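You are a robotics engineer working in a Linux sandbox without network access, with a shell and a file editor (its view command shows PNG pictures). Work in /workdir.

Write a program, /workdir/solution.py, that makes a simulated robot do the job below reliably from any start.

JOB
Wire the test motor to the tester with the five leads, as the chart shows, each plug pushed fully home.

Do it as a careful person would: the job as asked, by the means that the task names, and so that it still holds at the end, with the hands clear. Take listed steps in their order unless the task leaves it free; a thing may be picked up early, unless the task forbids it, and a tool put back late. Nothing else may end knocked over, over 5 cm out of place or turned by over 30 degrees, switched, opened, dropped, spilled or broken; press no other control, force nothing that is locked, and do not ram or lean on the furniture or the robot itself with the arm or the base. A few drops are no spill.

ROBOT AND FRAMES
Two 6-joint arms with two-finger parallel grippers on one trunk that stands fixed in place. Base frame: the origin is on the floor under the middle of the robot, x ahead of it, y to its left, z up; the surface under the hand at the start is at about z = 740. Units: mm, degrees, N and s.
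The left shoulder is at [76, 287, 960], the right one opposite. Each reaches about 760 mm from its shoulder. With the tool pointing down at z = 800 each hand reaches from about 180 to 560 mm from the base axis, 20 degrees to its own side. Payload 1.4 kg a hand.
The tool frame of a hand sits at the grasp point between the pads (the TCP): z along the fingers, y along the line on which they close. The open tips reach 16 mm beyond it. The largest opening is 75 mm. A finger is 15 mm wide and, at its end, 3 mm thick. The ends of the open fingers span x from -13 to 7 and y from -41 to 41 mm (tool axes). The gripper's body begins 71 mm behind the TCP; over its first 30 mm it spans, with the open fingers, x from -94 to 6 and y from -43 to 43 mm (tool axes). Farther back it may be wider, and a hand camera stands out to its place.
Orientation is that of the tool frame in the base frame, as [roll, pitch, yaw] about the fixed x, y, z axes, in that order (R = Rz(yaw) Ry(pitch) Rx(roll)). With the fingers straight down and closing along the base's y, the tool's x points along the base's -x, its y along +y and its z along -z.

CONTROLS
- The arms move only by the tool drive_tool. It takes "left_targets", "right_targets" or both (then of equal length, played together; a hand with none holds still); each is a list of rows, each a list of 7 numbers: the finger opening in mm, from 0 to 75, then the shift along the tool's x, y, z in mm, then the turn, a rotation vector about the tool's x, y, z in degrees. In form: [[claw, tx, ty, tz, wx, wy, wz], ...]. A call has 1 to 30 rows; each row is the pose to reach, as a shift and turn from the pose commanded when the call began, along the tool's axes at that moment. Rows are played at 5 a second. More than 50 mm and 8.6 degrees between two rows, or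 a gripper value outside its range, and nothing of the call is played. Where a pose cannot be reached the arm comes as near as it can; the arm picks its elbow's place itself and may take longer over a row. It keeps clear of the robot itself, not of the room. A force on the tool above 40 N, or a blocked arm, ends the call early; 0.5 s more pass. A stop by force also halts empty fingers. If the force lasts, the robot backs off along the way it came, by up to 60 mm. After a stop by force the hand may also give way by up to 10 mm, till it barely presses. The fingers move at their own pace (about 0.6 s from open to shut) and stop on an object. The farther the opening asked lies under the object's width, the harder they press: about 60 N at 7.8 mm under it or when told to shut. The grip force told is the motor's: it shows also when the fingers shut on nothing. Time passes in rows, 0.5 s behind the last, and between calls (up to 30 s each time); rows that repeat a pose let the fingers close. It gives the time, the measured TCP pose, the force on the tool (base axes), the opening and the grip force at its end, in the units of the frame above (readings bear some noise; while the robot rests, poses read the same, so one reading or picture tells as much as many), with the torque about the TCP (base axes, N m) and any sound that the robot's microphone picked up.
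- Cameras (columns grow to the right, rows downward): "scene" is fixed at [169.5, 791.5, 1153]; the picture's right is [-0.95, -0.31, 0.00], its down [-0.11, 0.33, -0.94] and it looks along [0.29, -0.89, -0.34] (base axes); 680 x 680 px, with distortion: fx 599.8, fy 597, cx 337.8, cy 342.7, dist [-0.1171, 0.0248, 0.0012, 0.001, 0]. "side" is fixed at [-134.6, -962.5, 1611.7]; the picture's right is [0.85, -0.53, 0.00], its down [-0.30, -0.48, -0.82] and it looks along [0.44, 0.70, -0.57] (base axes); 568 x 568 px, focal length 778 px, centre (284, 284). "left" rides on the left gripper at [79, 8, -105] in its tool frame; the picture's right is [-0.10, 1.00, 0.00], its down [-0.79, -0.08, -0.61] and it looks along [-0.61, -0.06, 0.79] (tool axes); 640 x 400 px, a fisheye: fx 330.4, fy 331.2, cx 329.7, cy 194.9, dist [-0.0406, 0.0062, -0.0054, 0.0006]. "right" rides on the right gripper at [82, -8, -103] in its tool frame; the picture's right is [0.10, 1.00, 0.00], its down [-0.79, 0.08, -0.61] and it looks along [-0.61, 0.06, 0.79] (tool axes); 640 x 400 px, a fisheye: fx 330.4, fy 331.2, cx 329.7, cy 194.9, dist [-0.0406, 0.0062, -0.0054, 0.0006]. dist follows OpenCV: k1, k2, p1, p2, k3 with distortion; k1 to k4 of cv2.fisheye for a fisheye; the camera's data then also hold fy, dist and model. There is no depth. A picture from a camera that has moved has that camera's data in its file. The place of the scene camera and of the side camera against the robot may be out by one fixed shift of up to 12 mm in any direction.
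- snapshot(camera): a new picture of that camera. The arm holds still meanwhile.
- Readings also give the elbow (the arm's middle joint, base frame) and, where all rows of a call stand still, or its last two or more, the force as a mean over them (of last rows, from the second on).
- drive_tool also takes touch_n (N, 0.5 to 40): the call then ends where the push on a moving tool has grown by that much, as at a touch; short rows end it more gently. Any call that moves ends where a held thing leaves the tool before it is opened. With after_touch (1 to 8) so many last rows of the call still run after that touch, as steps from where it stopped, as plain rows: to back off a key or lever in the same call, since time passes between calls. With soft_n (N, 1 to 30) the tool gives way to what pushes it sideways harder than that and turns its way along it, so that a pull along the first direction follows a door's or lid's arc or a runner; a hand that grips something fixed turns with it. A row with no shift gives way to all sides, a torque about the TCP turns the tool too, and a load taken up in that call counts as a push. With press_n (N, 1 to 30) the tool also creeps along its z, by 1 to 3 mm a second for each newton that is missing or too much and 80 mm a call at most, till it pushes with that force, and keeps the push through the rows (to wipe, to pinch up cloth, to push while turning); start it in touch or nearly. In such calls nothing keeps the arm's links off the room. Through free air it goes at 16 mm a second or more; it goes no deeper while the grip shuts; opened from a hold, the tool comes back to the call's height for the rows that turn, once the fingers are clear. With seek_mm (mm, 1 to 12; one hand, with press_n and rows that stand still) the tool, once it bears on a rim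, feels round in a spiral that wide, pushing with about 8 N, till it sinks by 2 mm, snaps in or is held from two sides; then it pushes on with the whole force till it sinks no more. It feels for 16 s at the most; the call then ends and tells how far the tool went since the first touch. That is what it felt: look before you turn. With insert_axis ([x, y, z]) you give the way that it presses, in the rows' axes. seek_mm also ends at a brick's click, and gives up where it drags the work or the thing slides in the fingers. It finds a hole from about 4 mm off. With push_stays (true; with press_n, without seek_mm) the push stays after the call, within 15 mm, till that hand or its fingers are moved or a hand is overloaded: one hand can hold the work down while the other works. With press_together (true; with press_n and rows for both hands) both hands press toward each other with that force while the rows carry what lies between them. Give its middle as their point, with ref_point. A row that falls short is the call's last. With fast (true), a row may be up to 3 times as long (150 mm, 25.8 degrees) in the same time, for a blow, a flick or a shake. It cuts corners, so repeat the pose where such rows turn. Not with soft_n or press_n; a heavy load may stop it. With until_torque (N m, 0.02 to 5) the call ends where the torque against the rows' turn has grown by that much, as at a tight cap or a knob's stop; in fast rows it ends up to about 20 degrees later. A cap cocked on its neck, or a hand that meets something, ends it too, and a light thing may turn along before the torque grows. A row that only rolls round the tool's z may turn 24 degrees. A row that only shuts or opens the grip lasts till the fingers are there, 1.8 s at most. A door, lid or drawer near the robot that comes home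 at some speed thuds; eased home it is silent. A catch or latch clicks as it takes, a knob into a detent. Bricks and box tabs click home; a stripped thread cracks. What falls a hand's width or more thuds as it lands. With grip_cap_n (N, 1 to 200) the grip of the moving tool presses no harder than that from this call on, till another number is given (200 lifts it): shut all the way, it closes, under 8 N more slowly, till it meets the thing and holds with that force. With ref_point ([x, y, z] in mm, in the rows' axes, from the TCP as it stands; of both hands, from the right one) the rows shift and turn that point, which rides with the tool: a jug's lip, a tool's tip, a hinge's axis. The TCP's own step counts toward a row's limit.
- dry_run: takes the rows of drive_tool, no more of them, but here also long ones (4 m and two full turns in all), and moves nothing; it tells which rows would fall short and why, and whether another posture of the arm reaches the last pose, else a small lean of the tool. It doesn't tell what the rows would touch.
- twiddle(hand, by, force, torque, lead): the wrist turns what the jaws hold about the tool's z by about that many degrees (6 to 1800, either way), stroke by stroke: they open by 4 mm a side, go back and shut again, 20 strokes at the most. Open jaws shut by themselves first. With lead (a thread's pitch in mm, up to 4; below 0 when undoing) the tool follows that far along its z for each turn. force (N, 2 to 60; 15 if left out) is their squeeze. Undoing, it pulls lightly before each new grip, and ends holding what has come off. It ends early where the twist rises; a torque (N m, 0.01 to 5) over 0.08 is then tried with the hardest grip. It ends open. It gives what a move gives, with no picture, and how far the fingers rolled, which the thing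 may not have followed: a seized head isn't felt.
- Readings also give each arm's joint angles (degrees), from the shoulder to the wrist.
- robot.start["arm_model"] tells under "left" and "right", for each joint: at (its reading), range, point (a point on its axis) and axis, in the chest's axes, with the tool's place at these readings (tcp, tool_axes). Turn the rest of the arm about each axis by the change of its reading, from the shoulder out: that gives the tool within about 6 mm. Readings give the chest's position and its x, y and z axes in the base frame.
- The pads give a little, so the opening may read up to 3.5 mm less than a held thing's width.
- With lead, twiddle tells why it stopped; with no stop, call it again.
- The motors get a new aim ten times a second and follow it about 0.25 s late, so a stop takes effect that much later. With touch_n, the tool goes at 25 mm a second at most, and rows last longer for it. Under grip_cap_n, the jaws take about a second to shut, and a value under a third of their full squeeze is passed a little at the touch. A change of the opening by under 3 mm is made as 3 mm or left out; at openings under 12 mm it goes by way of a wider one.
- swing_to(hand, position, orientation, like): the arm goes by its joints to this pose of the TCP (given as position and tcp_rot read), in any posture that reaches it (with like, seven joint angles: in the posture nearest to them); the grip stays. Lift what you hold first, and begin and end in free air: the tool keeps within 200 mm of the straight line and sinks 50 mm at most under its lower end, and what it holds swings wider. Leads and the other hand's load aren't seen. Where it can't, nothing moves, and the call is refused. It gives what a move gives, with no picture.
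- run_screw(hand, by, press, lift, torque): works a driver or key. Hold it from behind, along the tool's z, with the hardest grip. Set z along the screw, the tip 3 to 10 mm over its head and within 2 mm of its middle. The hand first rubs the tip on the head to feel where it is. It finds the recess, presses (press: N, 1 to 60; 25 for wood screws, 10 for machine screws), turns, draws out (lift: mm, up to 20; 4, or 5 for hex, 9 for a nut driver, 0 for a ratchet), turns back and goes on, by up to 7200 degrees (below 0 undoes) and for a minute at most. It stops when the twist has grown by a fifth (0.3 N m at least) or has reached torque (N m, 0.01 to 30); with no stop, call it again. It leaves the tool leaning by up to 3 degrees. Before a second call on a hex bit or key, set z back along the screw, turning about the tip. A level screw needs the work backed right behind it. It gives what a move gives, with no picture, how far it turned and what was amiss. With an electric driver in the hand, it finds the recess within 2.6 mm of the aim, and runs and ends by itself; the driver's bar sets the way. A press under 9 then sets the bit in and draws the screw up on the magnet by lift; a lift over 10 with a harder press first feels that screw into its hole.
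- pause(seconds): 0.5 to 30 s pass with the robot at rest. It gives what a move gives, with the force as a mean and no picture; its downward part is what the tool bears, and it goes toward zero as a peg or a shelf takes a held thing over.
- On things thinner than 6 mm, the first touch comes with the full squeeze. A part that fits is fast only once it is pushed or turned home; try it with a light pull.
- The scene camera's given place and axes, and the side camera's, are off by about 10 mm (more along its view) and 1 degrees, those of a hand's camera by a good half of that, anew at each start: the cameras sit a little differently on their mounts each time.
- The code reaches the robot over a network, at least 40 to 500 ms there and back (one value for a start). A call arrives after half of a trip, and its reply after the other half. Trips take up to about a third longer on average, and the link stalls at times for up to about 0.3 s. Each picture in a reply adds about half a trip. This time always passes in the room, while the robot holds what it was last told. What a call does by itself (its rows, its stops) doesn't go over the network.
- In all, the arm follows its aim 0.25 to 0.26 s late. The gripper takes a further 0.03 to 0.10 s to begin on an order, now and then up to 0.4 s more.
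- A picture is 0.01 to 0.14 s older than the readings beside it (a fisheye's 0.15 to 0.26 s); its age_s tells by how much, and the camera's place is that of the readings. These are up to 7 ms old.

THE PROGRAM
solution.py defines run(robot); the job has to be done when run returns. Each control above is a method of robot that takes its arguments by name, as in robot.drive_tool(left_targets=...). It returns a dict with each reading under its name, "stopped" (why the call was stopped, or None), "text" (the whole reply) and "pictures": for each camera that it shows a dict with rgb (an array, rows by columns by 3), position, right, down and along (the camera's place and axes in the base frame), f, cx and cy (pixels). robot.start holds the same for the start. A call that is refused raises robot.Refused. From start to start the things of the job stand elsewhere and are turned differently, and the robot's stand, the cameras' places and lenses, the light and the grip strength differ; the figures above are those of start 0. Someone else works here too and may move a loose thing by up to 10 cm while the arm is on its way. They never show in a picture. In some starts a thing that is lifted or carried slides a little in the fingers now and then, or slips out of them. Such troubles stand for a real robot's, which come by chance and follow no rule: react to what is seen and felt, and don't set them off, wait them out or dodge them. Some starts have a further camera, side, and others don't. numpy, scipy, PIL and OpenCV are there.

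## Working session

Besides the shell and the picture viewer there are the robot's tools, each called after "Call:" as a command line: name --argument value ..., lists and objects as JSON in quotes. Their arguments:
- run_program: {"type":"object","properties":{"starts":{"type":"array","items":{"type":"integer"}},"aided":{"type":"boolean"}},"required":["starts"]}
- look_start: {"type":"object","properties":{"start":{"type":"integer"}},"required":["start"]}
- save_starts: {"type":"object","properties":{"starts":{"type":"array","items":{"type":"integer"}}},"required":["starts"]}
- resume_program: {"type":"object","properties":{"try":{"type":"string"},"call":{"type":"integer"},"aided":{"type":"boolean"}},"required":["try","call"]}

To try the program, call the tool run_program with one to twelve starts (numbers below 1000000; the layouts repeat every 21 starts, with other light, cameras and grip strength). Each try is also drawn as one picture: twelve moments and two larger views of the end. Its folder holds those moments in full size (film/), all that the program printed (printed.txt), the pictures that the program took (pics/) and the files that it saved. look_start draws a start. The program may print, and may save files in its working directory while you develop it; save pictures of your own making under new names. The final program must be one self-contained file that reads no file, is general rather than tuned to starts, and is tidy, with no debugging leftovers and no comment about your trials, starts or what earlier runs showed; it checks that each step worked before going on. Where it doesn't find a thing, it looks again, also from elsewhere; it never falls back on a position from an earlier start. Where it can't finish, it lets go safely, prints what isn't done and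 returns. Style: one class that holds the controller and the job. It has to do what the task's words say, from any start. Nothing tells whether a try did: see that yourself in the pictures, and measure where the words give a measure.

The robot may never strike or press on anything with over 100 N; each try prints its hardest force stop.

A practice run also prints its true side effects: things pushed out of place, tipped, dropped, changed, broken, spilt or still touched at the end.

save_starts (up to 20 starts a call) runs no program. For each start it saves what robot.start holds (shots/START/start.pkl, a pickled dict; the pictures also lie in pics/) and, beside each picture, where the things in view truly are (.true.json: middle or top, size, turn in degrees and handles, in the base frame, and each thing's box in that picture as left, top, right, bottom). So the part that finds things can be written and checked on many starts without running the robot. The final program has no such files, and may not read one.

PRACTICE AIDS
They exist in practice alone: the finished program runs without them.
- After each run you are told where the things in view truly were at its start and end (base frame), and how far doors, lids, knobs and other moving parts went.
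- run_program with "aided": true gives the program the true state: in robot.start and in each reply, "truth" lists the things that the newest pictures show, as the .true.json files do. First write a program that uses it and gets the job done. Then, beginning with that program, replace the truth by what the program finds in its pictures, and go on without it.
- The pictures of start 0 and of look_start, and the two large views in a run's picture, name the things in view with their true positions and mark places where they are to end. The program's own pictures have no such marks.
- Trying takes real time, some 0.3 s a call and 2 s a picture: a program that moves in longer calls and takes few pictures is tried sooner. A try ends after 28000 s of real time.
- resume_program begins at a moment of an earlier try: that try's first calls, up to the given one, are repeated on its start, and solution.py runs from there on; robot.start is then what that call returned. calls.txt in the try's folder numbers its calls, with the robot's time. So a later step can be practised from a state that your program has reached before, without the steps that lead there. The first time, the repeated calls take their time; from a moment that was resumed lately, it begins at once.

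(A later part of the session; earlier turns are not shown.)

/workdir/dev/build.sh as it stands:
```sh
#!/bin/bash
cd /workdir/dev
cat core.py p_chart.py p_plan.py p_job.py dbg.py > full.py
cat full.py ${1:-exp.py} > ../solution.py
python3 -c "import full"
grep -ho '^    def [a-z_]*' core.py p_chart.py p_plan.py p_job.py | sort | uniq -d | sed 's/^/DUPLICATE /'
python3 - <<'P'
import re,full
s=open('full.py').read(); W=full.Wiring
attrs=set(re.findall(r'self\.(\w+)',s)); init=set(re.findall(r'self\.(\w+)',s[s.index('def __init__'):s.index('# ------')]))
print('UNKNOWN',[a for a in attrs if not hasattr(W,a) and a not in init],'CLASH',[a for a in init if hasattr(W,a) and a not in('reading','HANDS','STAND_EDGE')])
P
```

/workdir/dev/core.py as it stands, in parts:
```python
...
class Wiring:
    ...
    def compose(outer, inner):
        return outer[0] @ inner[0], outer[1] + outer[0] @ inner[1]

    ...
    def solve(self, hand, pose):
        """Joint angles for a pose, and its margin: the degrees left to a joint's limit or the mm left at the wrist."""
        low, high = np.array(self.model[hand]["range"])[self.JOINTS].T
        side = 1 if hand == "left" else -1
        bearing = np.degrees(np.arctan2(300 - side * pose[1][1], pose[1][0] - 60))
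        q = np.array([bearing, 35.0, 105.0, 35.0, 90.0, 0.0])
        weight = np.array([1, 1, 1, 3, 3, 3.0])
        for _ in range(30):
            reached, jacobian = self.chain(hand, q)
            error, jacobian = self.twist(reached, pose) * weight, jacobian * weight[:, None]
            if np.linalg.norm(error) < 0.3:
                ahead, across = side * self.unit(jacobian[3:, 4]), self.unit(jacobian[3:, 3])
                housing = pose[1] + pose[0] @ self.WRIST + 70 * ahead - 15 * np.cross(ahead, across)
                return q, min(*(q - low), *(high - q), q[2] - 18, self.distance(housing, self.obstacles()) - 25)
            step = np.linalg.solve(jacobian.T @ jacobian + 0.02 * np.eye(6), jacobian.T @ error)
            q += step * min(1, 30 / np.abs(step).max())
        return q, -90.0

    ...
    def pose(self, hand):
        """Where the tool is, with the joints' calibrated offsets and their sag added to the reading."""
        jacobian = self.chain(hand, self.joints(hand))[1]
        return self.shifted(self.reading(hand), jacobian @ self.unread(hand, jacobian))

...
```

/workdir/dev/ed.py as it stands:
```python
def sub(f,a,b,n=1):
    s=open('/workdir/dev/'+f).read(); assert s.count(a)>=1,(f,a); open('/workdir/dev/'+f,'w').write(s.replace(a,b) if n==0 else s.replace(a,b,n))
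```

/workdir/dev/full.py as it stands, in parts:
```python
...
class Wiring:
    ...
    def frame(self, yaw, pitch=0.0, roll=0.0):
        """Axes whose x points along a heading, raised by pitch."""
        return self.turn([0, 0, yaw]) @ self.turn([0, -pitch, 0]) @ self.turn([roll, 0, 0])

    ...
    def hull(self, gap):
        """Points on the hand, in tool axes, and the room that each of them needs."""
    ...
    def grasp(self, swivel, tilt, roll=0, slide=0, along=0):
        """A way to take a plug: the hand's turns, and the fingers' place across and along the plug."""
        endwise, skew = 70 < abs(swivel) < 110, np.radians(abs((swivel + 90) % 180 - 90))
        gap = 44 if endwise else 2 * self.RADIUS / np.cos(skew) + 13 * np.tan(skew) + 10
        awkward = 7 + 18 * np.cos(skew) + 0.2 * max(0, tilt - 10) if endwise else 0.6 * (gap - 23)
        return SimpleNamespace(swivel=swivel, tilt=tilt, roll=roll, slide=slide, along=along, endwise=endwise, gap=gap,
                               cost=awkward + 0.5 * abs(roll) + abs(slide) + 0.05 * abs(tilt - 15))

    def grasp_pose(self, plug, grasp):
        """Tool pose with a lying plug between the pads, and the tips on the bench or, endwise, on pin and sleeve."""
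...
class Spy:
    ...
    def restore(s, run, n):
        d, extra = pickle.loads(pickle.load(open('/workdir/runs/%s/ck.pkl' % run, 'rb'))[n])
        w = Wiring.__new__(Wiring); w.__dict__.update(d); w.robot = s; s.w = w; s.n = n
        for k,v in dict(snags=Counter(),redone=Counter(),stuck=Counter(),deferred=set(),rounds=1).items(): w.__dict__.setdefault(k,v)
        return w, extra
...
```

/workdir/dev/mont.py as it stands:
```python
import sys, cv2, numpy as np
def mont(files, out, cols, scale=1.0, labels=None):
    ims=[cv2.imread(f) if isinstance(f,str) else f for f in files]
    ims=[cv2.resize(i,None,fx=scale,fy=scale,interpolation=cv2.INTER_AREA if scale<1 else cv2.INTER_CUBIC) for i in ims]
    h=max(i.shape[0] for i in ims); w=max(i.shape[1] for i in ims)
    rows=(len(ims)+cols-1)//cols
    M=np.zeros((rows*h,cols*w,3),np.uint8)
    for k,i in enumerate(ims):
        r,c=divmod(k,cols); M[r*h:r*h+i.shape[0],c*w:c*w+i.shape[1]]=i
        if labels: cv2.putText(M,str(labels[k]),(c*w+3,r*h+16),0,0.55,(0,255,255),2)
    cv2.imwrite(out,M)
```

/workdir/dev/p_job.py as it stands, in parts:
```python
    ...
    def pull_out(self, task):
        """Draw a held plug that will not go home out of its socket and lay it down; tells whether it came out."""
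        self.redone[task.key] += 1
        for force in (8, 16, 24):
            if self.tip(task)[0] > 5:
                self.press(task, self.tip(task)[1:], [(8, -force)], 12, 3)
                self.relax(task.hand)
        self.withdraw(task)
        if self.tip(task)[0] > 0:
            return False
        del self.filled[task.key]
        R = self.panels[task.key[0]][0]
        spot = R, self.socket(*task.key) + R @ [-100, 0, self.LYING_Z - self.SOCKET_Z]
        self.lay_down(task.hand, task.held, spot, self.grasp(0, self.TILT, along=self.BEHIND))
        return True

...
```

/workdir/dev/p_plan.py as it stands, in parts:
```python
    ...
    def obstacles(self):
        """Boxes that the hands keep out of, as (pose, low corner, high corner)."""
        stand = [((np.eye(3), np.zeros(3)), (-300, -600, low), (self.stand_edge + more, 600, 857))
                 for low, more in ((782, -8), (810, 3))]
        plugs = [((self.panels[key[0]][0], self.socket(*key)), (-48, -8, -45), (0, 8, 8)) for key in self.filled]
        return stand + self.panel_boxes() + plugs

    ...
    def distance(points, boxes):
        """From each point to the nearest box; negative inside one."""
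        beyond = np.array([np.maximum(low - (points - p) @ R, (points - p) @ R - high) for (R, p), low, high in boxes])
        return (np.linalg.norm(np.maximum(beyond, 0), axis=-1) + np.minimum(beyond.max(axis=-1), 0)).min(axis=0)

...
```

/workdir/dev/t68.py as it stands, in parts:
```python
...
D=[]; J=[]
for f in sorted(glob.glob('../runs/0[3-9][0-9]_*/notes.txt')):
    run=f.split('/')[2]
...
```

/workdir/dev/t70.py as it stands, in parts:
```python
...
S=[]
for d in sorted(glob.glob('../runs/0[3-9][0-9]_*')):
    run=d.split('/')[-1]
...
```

```bash
cd /workdir/dev; python3 - <<'E'
from ed import sub
sub('core.py','''                housing = pose[1] + pose[0] @ self.WRIST + 70 * ahead - 15 * np.cross(ahead, across)
''','''                housing = self.compose(pose, (np.eye(3), self.WRIST))[1] + [75, 10 * side, -15] @ np.array(
                    [ahead, across, np.cross(ahead, across)])
''')
sub('core.py','''                housing = self.compose(pose, (np.eye(3), self.WRIST))[1] + [75, 10 * side, -15] @ np.array(
                    [ahead, across, np.cross(ahead, across)])
''','''                housing = pose[1] + pose[0] @ self.WRIST + 75 * ahead + 10 * side * across + 15 * np.cross(across, ahead)
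''')
sub('core.py','self.distance(housing, self.obstacles()) - 25)','self.distance(housing, self.obstacles()) - 23)')
sub('p_job.py','for force in (8, 16, 24):','for force in (6, 8, 10, 12, 15, 19, 24):')
sub('p_job.py','R @ [-100, 0, self.LYING_Z - self.SOCKET_Z]','R @ [-80, 0, self.LYING_Z - self.SOCKET_Z]')
E
awk 'length>120{print FILENAME": "FNR": "length}' core.py p_chart.py p_plan.py p_job.py; sed -n '/def solve/,/def reading/p' core.py; ./build.sh; (python3 t_plan.py 2 3 5 11 1 > /tmp/new_a.txt 2>&1 &) ; python3 t_plan.py 6 14 16 18 4 > /tmp/new_b.txt; sleep 10; cat /tmp/new_?.txt | grep -o "^[0-9]* [0-9]*s\|\[[^]]*\]" | tr '\n' ' ' | sed 's/ \([0-9][0-9]* [0-9]*s\)/\n\1 /g'; cat final.py
```

```text
core.py: 155: 121
core.py: 460: 121
core.py: 521: 127
p_plan.py: 97: 122
p_job.py: 69: 128
p_job.py: 165: 133
p_job.py: 196: 130
p_job.py: 383: 128
p_job.py: 670: 129
    def solve(self, hand, pose):
        """Joint angles for a pose, and its margin: the degrees left to a joint's limit or the mm left at the wrist."""
        low, high = np.array(self.model[hand]["range"])[self.JOINTS].T
        side = 1 if hand == "left" else -1
        bearing = np.degrees(np.arctan2(300 - side * pose[1][1], pose[1][0] - 60))
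        q = np.array([bearing, 35.0, 105.0, 35.0, 90.0, 0.0])
        weight = np.array([1, 1, 1, 3, 3, 3.0])
        for _ in range(30):
            reached, jacobian = self.chain(hand, q)
            error, jacobian = self.twist(reached, pose) * weight, jacobian * weight[:, None]
            if np.linalg.norm(error) < 0.3:
                ahead, across = side * self.unit(jacobian[3:, 4]), self.unit(jacobian[3:, 3])
                housing = pose[1] + pose[0] @ self.WRIST + 75 * ahead + 10 * side * across + 15 * np.cross(across, ahead)
                return q, min(*(q - low), *(high - q), q[2] - 18, self.distance(housing, self.obstacles()) - 23)
            step = np.linalg.solve(jacobian.T @ jacobian + 0.02 * np.eye(6), jacobian.T @ error)
            q += step * min(1, 30 / np.abs(step).max())
        return q, -90.0

    def reading(self, hand):
UNKNOWN [] CLASH []
2 7s [blu -253,103: l sw-90 t-37 r0 s0 c9->-130,163,92] [blu -227,-445: r sw90 t-20 r0 s0 c8->-170,-385,-87] [bro -29,-304: r sw0 t15 r18 s0 c9->-70,-244,-55] [red -231,-338: r sw90 t-27 r0 s0 c9->-130,-438,-113]
3 7s  [red -249,-443: r sw90 t-32 r0 s0 c9->-170,-443,-94] [blu -229,-350: r sw90 t-20 r0 s0 c8->-170,-350,-98] [broB -45,19: r sw0 t15 r-12 s0 c6->-170,19,92] [red -212,104: l sw180 t15 r-12 s0 c6->-170,104,85]
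5 4s  [blu -253,-364: r sw90 t-37 r0 s0 c9->-170,-364,-92] [gre -37,118: l sw155 t-25 r0 s0 c6->-70,178,85] [blu -247,184: l sw-90 t-27 r0 s0 c9->-170,284,90]
11 4s  [blu -239,-469: r sw90 t-20 r0 s0 c8->-170,-469,-92] [bluB -224,78: l sw-90 t-20 r0 s0 c8->-170,48,60] [gre -4,-507: r sw0 t-10 r0 s0 c1->-70,-507,-85]
6 4s  [yel -203,313: l sw0 t15 r0 s0 c0->-210,283,72]
14 3s  [bro -10,-330: r sw0 t15 r24 s5 c23->-70,-330,-81] [gre -33,76: r sw0 t15 r-18 s0 c9->-70,16,90]
16 3s  [bro -13,-332: r sw0 t15 r24 s5 c19->-70,-332,-85] [bro -21,215: l sw180 t41 r0 s0 c1->-70,215,87]
18 2s  [gre -13,-292: r sw0 t15 r24 s5 c19->-70,-352,-85]
4 2s  [broB -50,110: r sw0 t15 r-12 s0 c6->-90,140,57] """Concatenate the parts without the debugging notes -> /workdir/final_solution.py"""
import ast
src=''.join(open('/workdir/dev/'+f).read() for f in ('core.py','p_chart.py','p_plan.py','p_job.py'))
drop=set()
for n in ast.walk(ast.parse(src)):
    if isinstance(n,ast.Expr) and isinstance(n.value,ast.Call) and getattr(n.value.func,'attr','')=='note': drop|=set(range(n.lineno,n.end_lineno+1))
out=''.join(l for i,l in enumerate(src.splitlines(True),1) if i not in drop)+'\n\ndef run(robot):\n    Wiring(robot).perform()\n'
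compile(out,'x','exec'); assert 'note(' not in out and 'describe' not in out
open('/workdir/final_solution.py','w').write(out)
L=out.splitlines(); print(len(L),'lines; longest',max(map(len,L)),'over 130:',sum(len(l)>130 for l in L), 'over 120:',sum(len(l)>120 for l in L))
```

```bash
cd /workdir/dev; for r in ../runs/043_*; do grep -A6 -H "PLAN.*90.0 -3[27]" $r/notes.txt | grep "PLAN\|down\|gap" | head -3 | sed 's#../runs/##; s#/notes.txt##' | cut -c1-120; done; python3 - <<'E'
from off import *
import full
w,_=restore('043_start170',0)
for t in (-27,-32,-35,-37):
    g=w.grasp(-90,t); R,p=w.grasp_pose((w.frame(92),np.array([300,105,746.5])),g); pts,room=w.hull(44); z=(pts@R.T+p)[:,2]-740; m=pts[:,2]<-20
    print(t,z[m].min().round(1),pts[m][z[m].argmin()])
E
```

```text
043_start152:#36 PLAN blue (motor 0) right {90.0 -37.0 0.0 0.0 0.0 1.0 44.0 14.6 4.6} (([ 270.9 -458.3 746.5]) (-89.8533
043_start152-#44 down -1.5 [-4. 0.5 2.9 0.3 1.4 0.1] [0.0 0.1 4.3]
043_start152-#45 gap 29.1 [15.5 0. 10.5] [180. -14.8]
043_start170:#40 PLAN blue (tester 1) left {-90.0 -37.0 0.0 0.0 0.0 1.0 44.0 13.6 5.3} (([308.6 161.3 746.5]) (93.164177
043_start170-#47 down 1.5 [-0.5 -0.9 5.2 -0.1 0.4 0.1] [0.3 0.1 3.4]
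043_start170-#48 gap 28.8 [17.1 0. 7.9] [180. 87.8]
043_start179:#36 PLAN blue (motor 0) right {90.0 -37.0 0.0 0.0 0.0 1.0 44.0 9.6 9.0} (([ 247.1 -473.9 746.5]) (-92.57739
043_start179-#43 down 1.5 [-2.4 0.4 5.1 0.4 0.7 0.1] [-1.1 -0.3 2.9]
043_start179-#44 gap 29.0 [17.2 0. 8.3] [180. -3.2]
043_start194:#40 PLAN blue (motor 0) right {90.0 -37.0 0.0 0.0 0.0 1.0 44.0 15.1 4.3} (([ 291.1 -458.2 746.5]) (-89.1512
043_start194-#47 down 1.5 [-1.1 0.5 3.6 0.2 0.4 0.1] [0.0 -0.4 2.7]
043_start194-#48 gap 28.9 [15.7 0. 7.8] [180. -20.3]
043_start212:#36 PLAN blue (tester 1) left {-90.0 -32.0 0.0 0.0 0.0 1.0 44.0 18.6 1.8} (([329.4 200.4 746.5]) (93.113687
043_start212-#42 down 4.5 [0.2 0.4 7. 0. 0.1 0. ] [-0.5 0.3 3.0]
043_start212-#43 gap 28.8 [18.4 0. 4.6] [180. 70.7]
043_start221:#32 PLAN blue (motor 0) right {90.0 -32.0 0.0 0.0 0.0 1.0 44.0 9.4 9.8} (([ 247.9 -472.2 746.5]) (-92.40331
043_start221-#40 down 1.5 [-1.8 0.4 3.7 0.3 0.6 0.3] [-1.1 -0.1 2.8]
043_start221-#41 gap 29.0 [16. 0. 7.8] [180. -15.]
-27 21.9 [-48.3  30.7 -20.2]
-32 17.0 [-48.3  30.7 -20.2]
-35 14.1 [-48.3  30.7 -20.2]
-37 12.1 [-48.3  30.7 -20.2]
```

```bash
cd /workdir/dev; python3 - <<'E'
from ed import sub
sub('core.py','''                housing = pose[1] + pose[0] @ self.WRIST + 75 * ahead + 10 * side * across + 15 * np.cross(across, ahead)
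''','''                wrist = pose[1] + pose[0] @ self.WRIST
                housing = wrist + 75 * ahead + 10 * side * across + 15 * np.cross(across, ahead)
''')
E
./build.sh; python3 final.py; python3 t_plan.py 18; awk 'length>120{print FNR": "$0}' ../final_solution.py; cp ../final_solution.py ../solution.py; cp ../final_solution.py ../sol_044.py; python3 -c "
import ast,sys; ast.parse(open('/workdir/solution.py').read())"; python3 -m pyflakes ../solution.py 2>&1 | head; sed -n 1,75p ../solution.py
```

```text
UNKNOWN [] CLASH []
1746 lines; longest 122 over 130: 0 over 120: 1
18 1s r0/c1 [gre -13,-292: r sw0 t15 r24 s5 c19->-70,-352,-85] r12/c3 xr0/c1 r12/c4 r12/c3 l-24/c5 r0/c1 l-12/c3 l0/c1 xr0/c1
877:                        *itertools.product((90, -90, 75, -75, 105, -105), (46, 30, 10, -20, -27, -32, -37), [0], [0], [0])]
python3.13: No module named pyflakes
"""Wire the test motor to the tester with five banana leads, guided by the hand cameras."""
import itertools
from collections import Counter, defaultdict
from contextlib import suppress
from types import SimpleNamespace

import cv2
import numpy as np
from scipy.optimize import least_squares, linear_sum_assignment
from scipy.sparse.csgraph import dijkstra
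from scipy.spatial.distance import cdist
from scipy.spatial.transform import Rotation


class Unfinished(Exception):
    """The job cannot go on."""


class Wiring:
    HANDS = ("left", "right")
    PANELS = ("tester", "motor")
    JOINTS = [0, 1, 3, 4, 5, 6]
    STIFFNESS = np.radians([80, 80, 80, 10, 10, 10]) * 1000  # N mm per degree
    FRICTION = np.array([0.3, 0.8, 0.6, 0.5, 0.55, 0.5])  # degrees that each joint trails its command
    SAG = np.array([0, 0.15, 0, 0, 0, 0])  # degrees that the shoulder sags per 57 mm of the hand's leverage
    UP = np.array([0.0, 0.0, 1.0])
    TABLE = 740.0
    SOCKET_Z = TABLE + 45.0
    STAND_EDGE = 178.0
    BRINK = 228.0  # plugs this far before the sockets lie close to the bench's edge
    PITCH, RING, HOLE, LABEL_RISE = 45.0, 7.0, 2.1, 22.0
    LABEL_WIDTH = {"tester": 22, "motor": 11}
    RADIUS, HALF, PIN = 6.5, 15.0, 16.0
    LEAD = 480.0  # the cable that is surely there between a loose plug and a seated one
    LYING_Z = TABLE + RADIUS
    FINGERTIP, WRIST = np.array([6.5, 0.0, 16.0]), np.array([-44.0, 0.0, -167.0])
    TILT, HOVER = 41.0, 30.0
    BEHIND = -8.7  # where along a plug the fingers take it for plugging in
    HANGING = 14.0  # the gap of a plug that hangs in its socket by the tip
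    TOUCH = 1.8  # how far above a grasp pose the hand reads when the bench bears it
    # The bulk behind each row of sockets, as boxes from the middle socket.
    BOXES = {"tester": [((0, -125, -45), (200, 125, 75))],
             "motor": [((0, -115, -45), (200, 115, 40)), ((35, -90, -45), (200, 110, 95))]}
    SHUT = 4.0  # an opening that grips a plug fully but cannot clamp a lead
    LIKELY, SURE = 1.9, 2.1  # the qualities from which a sighting is likely, or surely, a plug
    # Viewpoints for the chart: offset from a panel, heading and tilt of the hand.
    CHART_VIEWS = [((-100, 0, 200), -15, 62), ((-140, 40, 170), -20, 66), ((-80, -20, 230), -10, 55)]
    # Viewpoints over the bench: offset from a panel, tilt of the hand, finger gap.
    OVERVIEWS = [((-190, 140, 175), 0, 12), ((-110, 90, 165), 5, 12), ((-175, 90, 105), -28, 75),
                 ((-150, 270, 165), 0, 75), ((-120, -20, 150), 12, 75), ((-165, 220, 120), -24, 12)]
    # Where the pin feels for the hole, sideways and upwards from where it is seen.
    PROBES = [(0, 0), (0, -1.5), (0, 1.5), (1.7, 0), (-1.7, 0), (0, -4), (0, 3.5)]
    BENCH_RGB = np.array([112.0, 132.5, 105.0])
    # Per colour: hue range, least saturation, and the RGB mix that brings out its outline.
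    COLOURS = {"brown": (13, 31, 0.38, (1, -1, 0)), "red": (-12, 11, 0.48, (1, -1, 0)),
               "yellow": (35, 70, 0.40, (0.5, 0.5, -1)), "green": (104, 138, 0.34, (-0.5, 1, -0.5)),
               "blue": (200, 240, 0.38, (-0.5, -0.5, 1))}
    FRINGES = {"brown": ["red"], "yellow": ["red", "brown"]}  # leads whose edges blend with the bench to a colour

    def __init__(self, robot):
        self.robot = robot
        self.state = robot.start
        self.model = robot.start["arm_model"]
        self.aim = {h: self.reading(h) for h in self.HANDS}
        self.opening = {h: 75.0 for h in self.HANDS}
        self.offsets = {h: np.zeros(6) for h in self.HANDS}
        self.mount, self.gain, self.panels, self.labels, self.filled = {}, {}, {}, {}, {}
        self.wording, self.biases, self.stand_edge, self.snapped = defaultdict(list), {}, self.STAND_EDGE, False
        self.chart, self.clutter, self.sightings, self.phantoms, self.missed = {}, {}, {}, [], []
        self.failures, self.setbacks, self.misjudged, self.snags = Counter(), Counter(), Counter(), Counter()
        self.shifted_ends, self.shifted_last, self.deferred, self.redone = Counter(), set(), set(), Counter()
        self.stuck, self.rounds = Counter(), 1
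        for h in self.HANDS:
            picture = robot.start["pictures"][h]
            R, p = self.reading(h)
```

```bash
cd /workdir; ls; awk 'length>120{print FILENAME": "FNR": "length}' solution.py; grep -n "itertools.product((90" -B12 -A8 dev/p_plan.py; wc -l solution.py
```

```text
cks
dev
final_solution.py
pics
runs
shots
sol_031.py
sol_033.py
sol_034.py
sol_040.py
sol_043.py
sol_044.py
solution.py
start0
view
solution.py: 877: 122
85-        ahead, height = offsets[:, 1], others[:, 2] - self.TABLE - 3
86-        return np.sum((np.abs(offsets[:, 0]) < gap / 2 + 5) & (np.abs(ahead) < 9 + height))
87-
88-    def grasps(self, colour, plug, direct):
89-        """Ways to take a plug, best first; a direct one holds it ready for its socket."""
90-        if direct:
91-            choices = itertools.product((0, 12, -12, 24, -24), [self.TILT], [0], [0], [self.BEHIND])
92-        else:
93-            swivels = [flip + skew for flip in (0, 180) for skew in (0, 25, -25, 50, -50)]
94-            tilts = self.TILT, 15, -10, -25
95-            choices = [*itertools.product(swivels, tilts, (0, 12, -12, 18, -18, 24, -24), (0, 5, -5), [0]),
96-                       *itertools.product(swivels, tilts, [0], [0], (8, -8)),
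97:                       *itertools.product((90, -90, 75, -75, 105, -105), (46, 30, 10, -20, -27, -32, -37), [0], [0], [0])]
98-        options = list(itertools.starmap(self.grasp, choices))
99-        for grasp in options:
100-            pose = self.grasp_pose(plug, grasp)
101-            grasp.room = self.clearance([pose, self.raised(pose, 17)], grasp.gap).min()
102-            grasp.cost += (0.2 * abs(grasp.along) * (not direct) + 1.5 * max(0, 8 - grasp.room)
103-                           + 0.4 * self.crowding(colour, pose, grasp.gap) + self.bad_luck(pose))
104-        least = max(2 - 3 * self.rounds, -6)
105-        return sorted((grasp for grasp in options if grasp.room > least), key=lambda grasp: grasp.cost)
1746 solution.py
```

```bash
cd /workdir/dev; python3 - <<'E'
from ed import sub
sub('p_plan.py', """            tilts = self.TILT, 15, -10, -25
""", """            tilts = self.TILT, 15, -10, -25
            endwise_tilts = 46, 30, 10, -20, -27, -32, -37
""")
sub('p_plan.py', "(46, 30, 10, -20, -27, -32, -37), [0], [0], [0])]", "endwise_tilts, [0], [0], [0])]")
E
./build.sh; python3 final.py && cp ../final_solution.py ../solution.py; cd ..; cp solution.py sol_044.py; awk 'length>120{print FILENAME": "FNR": "length}' solution.py; python3 -m py_compile solution.py && echo ok; python3 -m pyflakes solution.py 2>&1 | head; grep -n "truth\|open(\|imwrite\|dbg\|debug" solution.py | head; wc -l solution.py
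```

```text
UNKNOWN [] CLASH []
1747 lines; longest 120 over 130: 0 over 120: 0
ok
python3.13: No module named pyflakes
1747 solution.py
```

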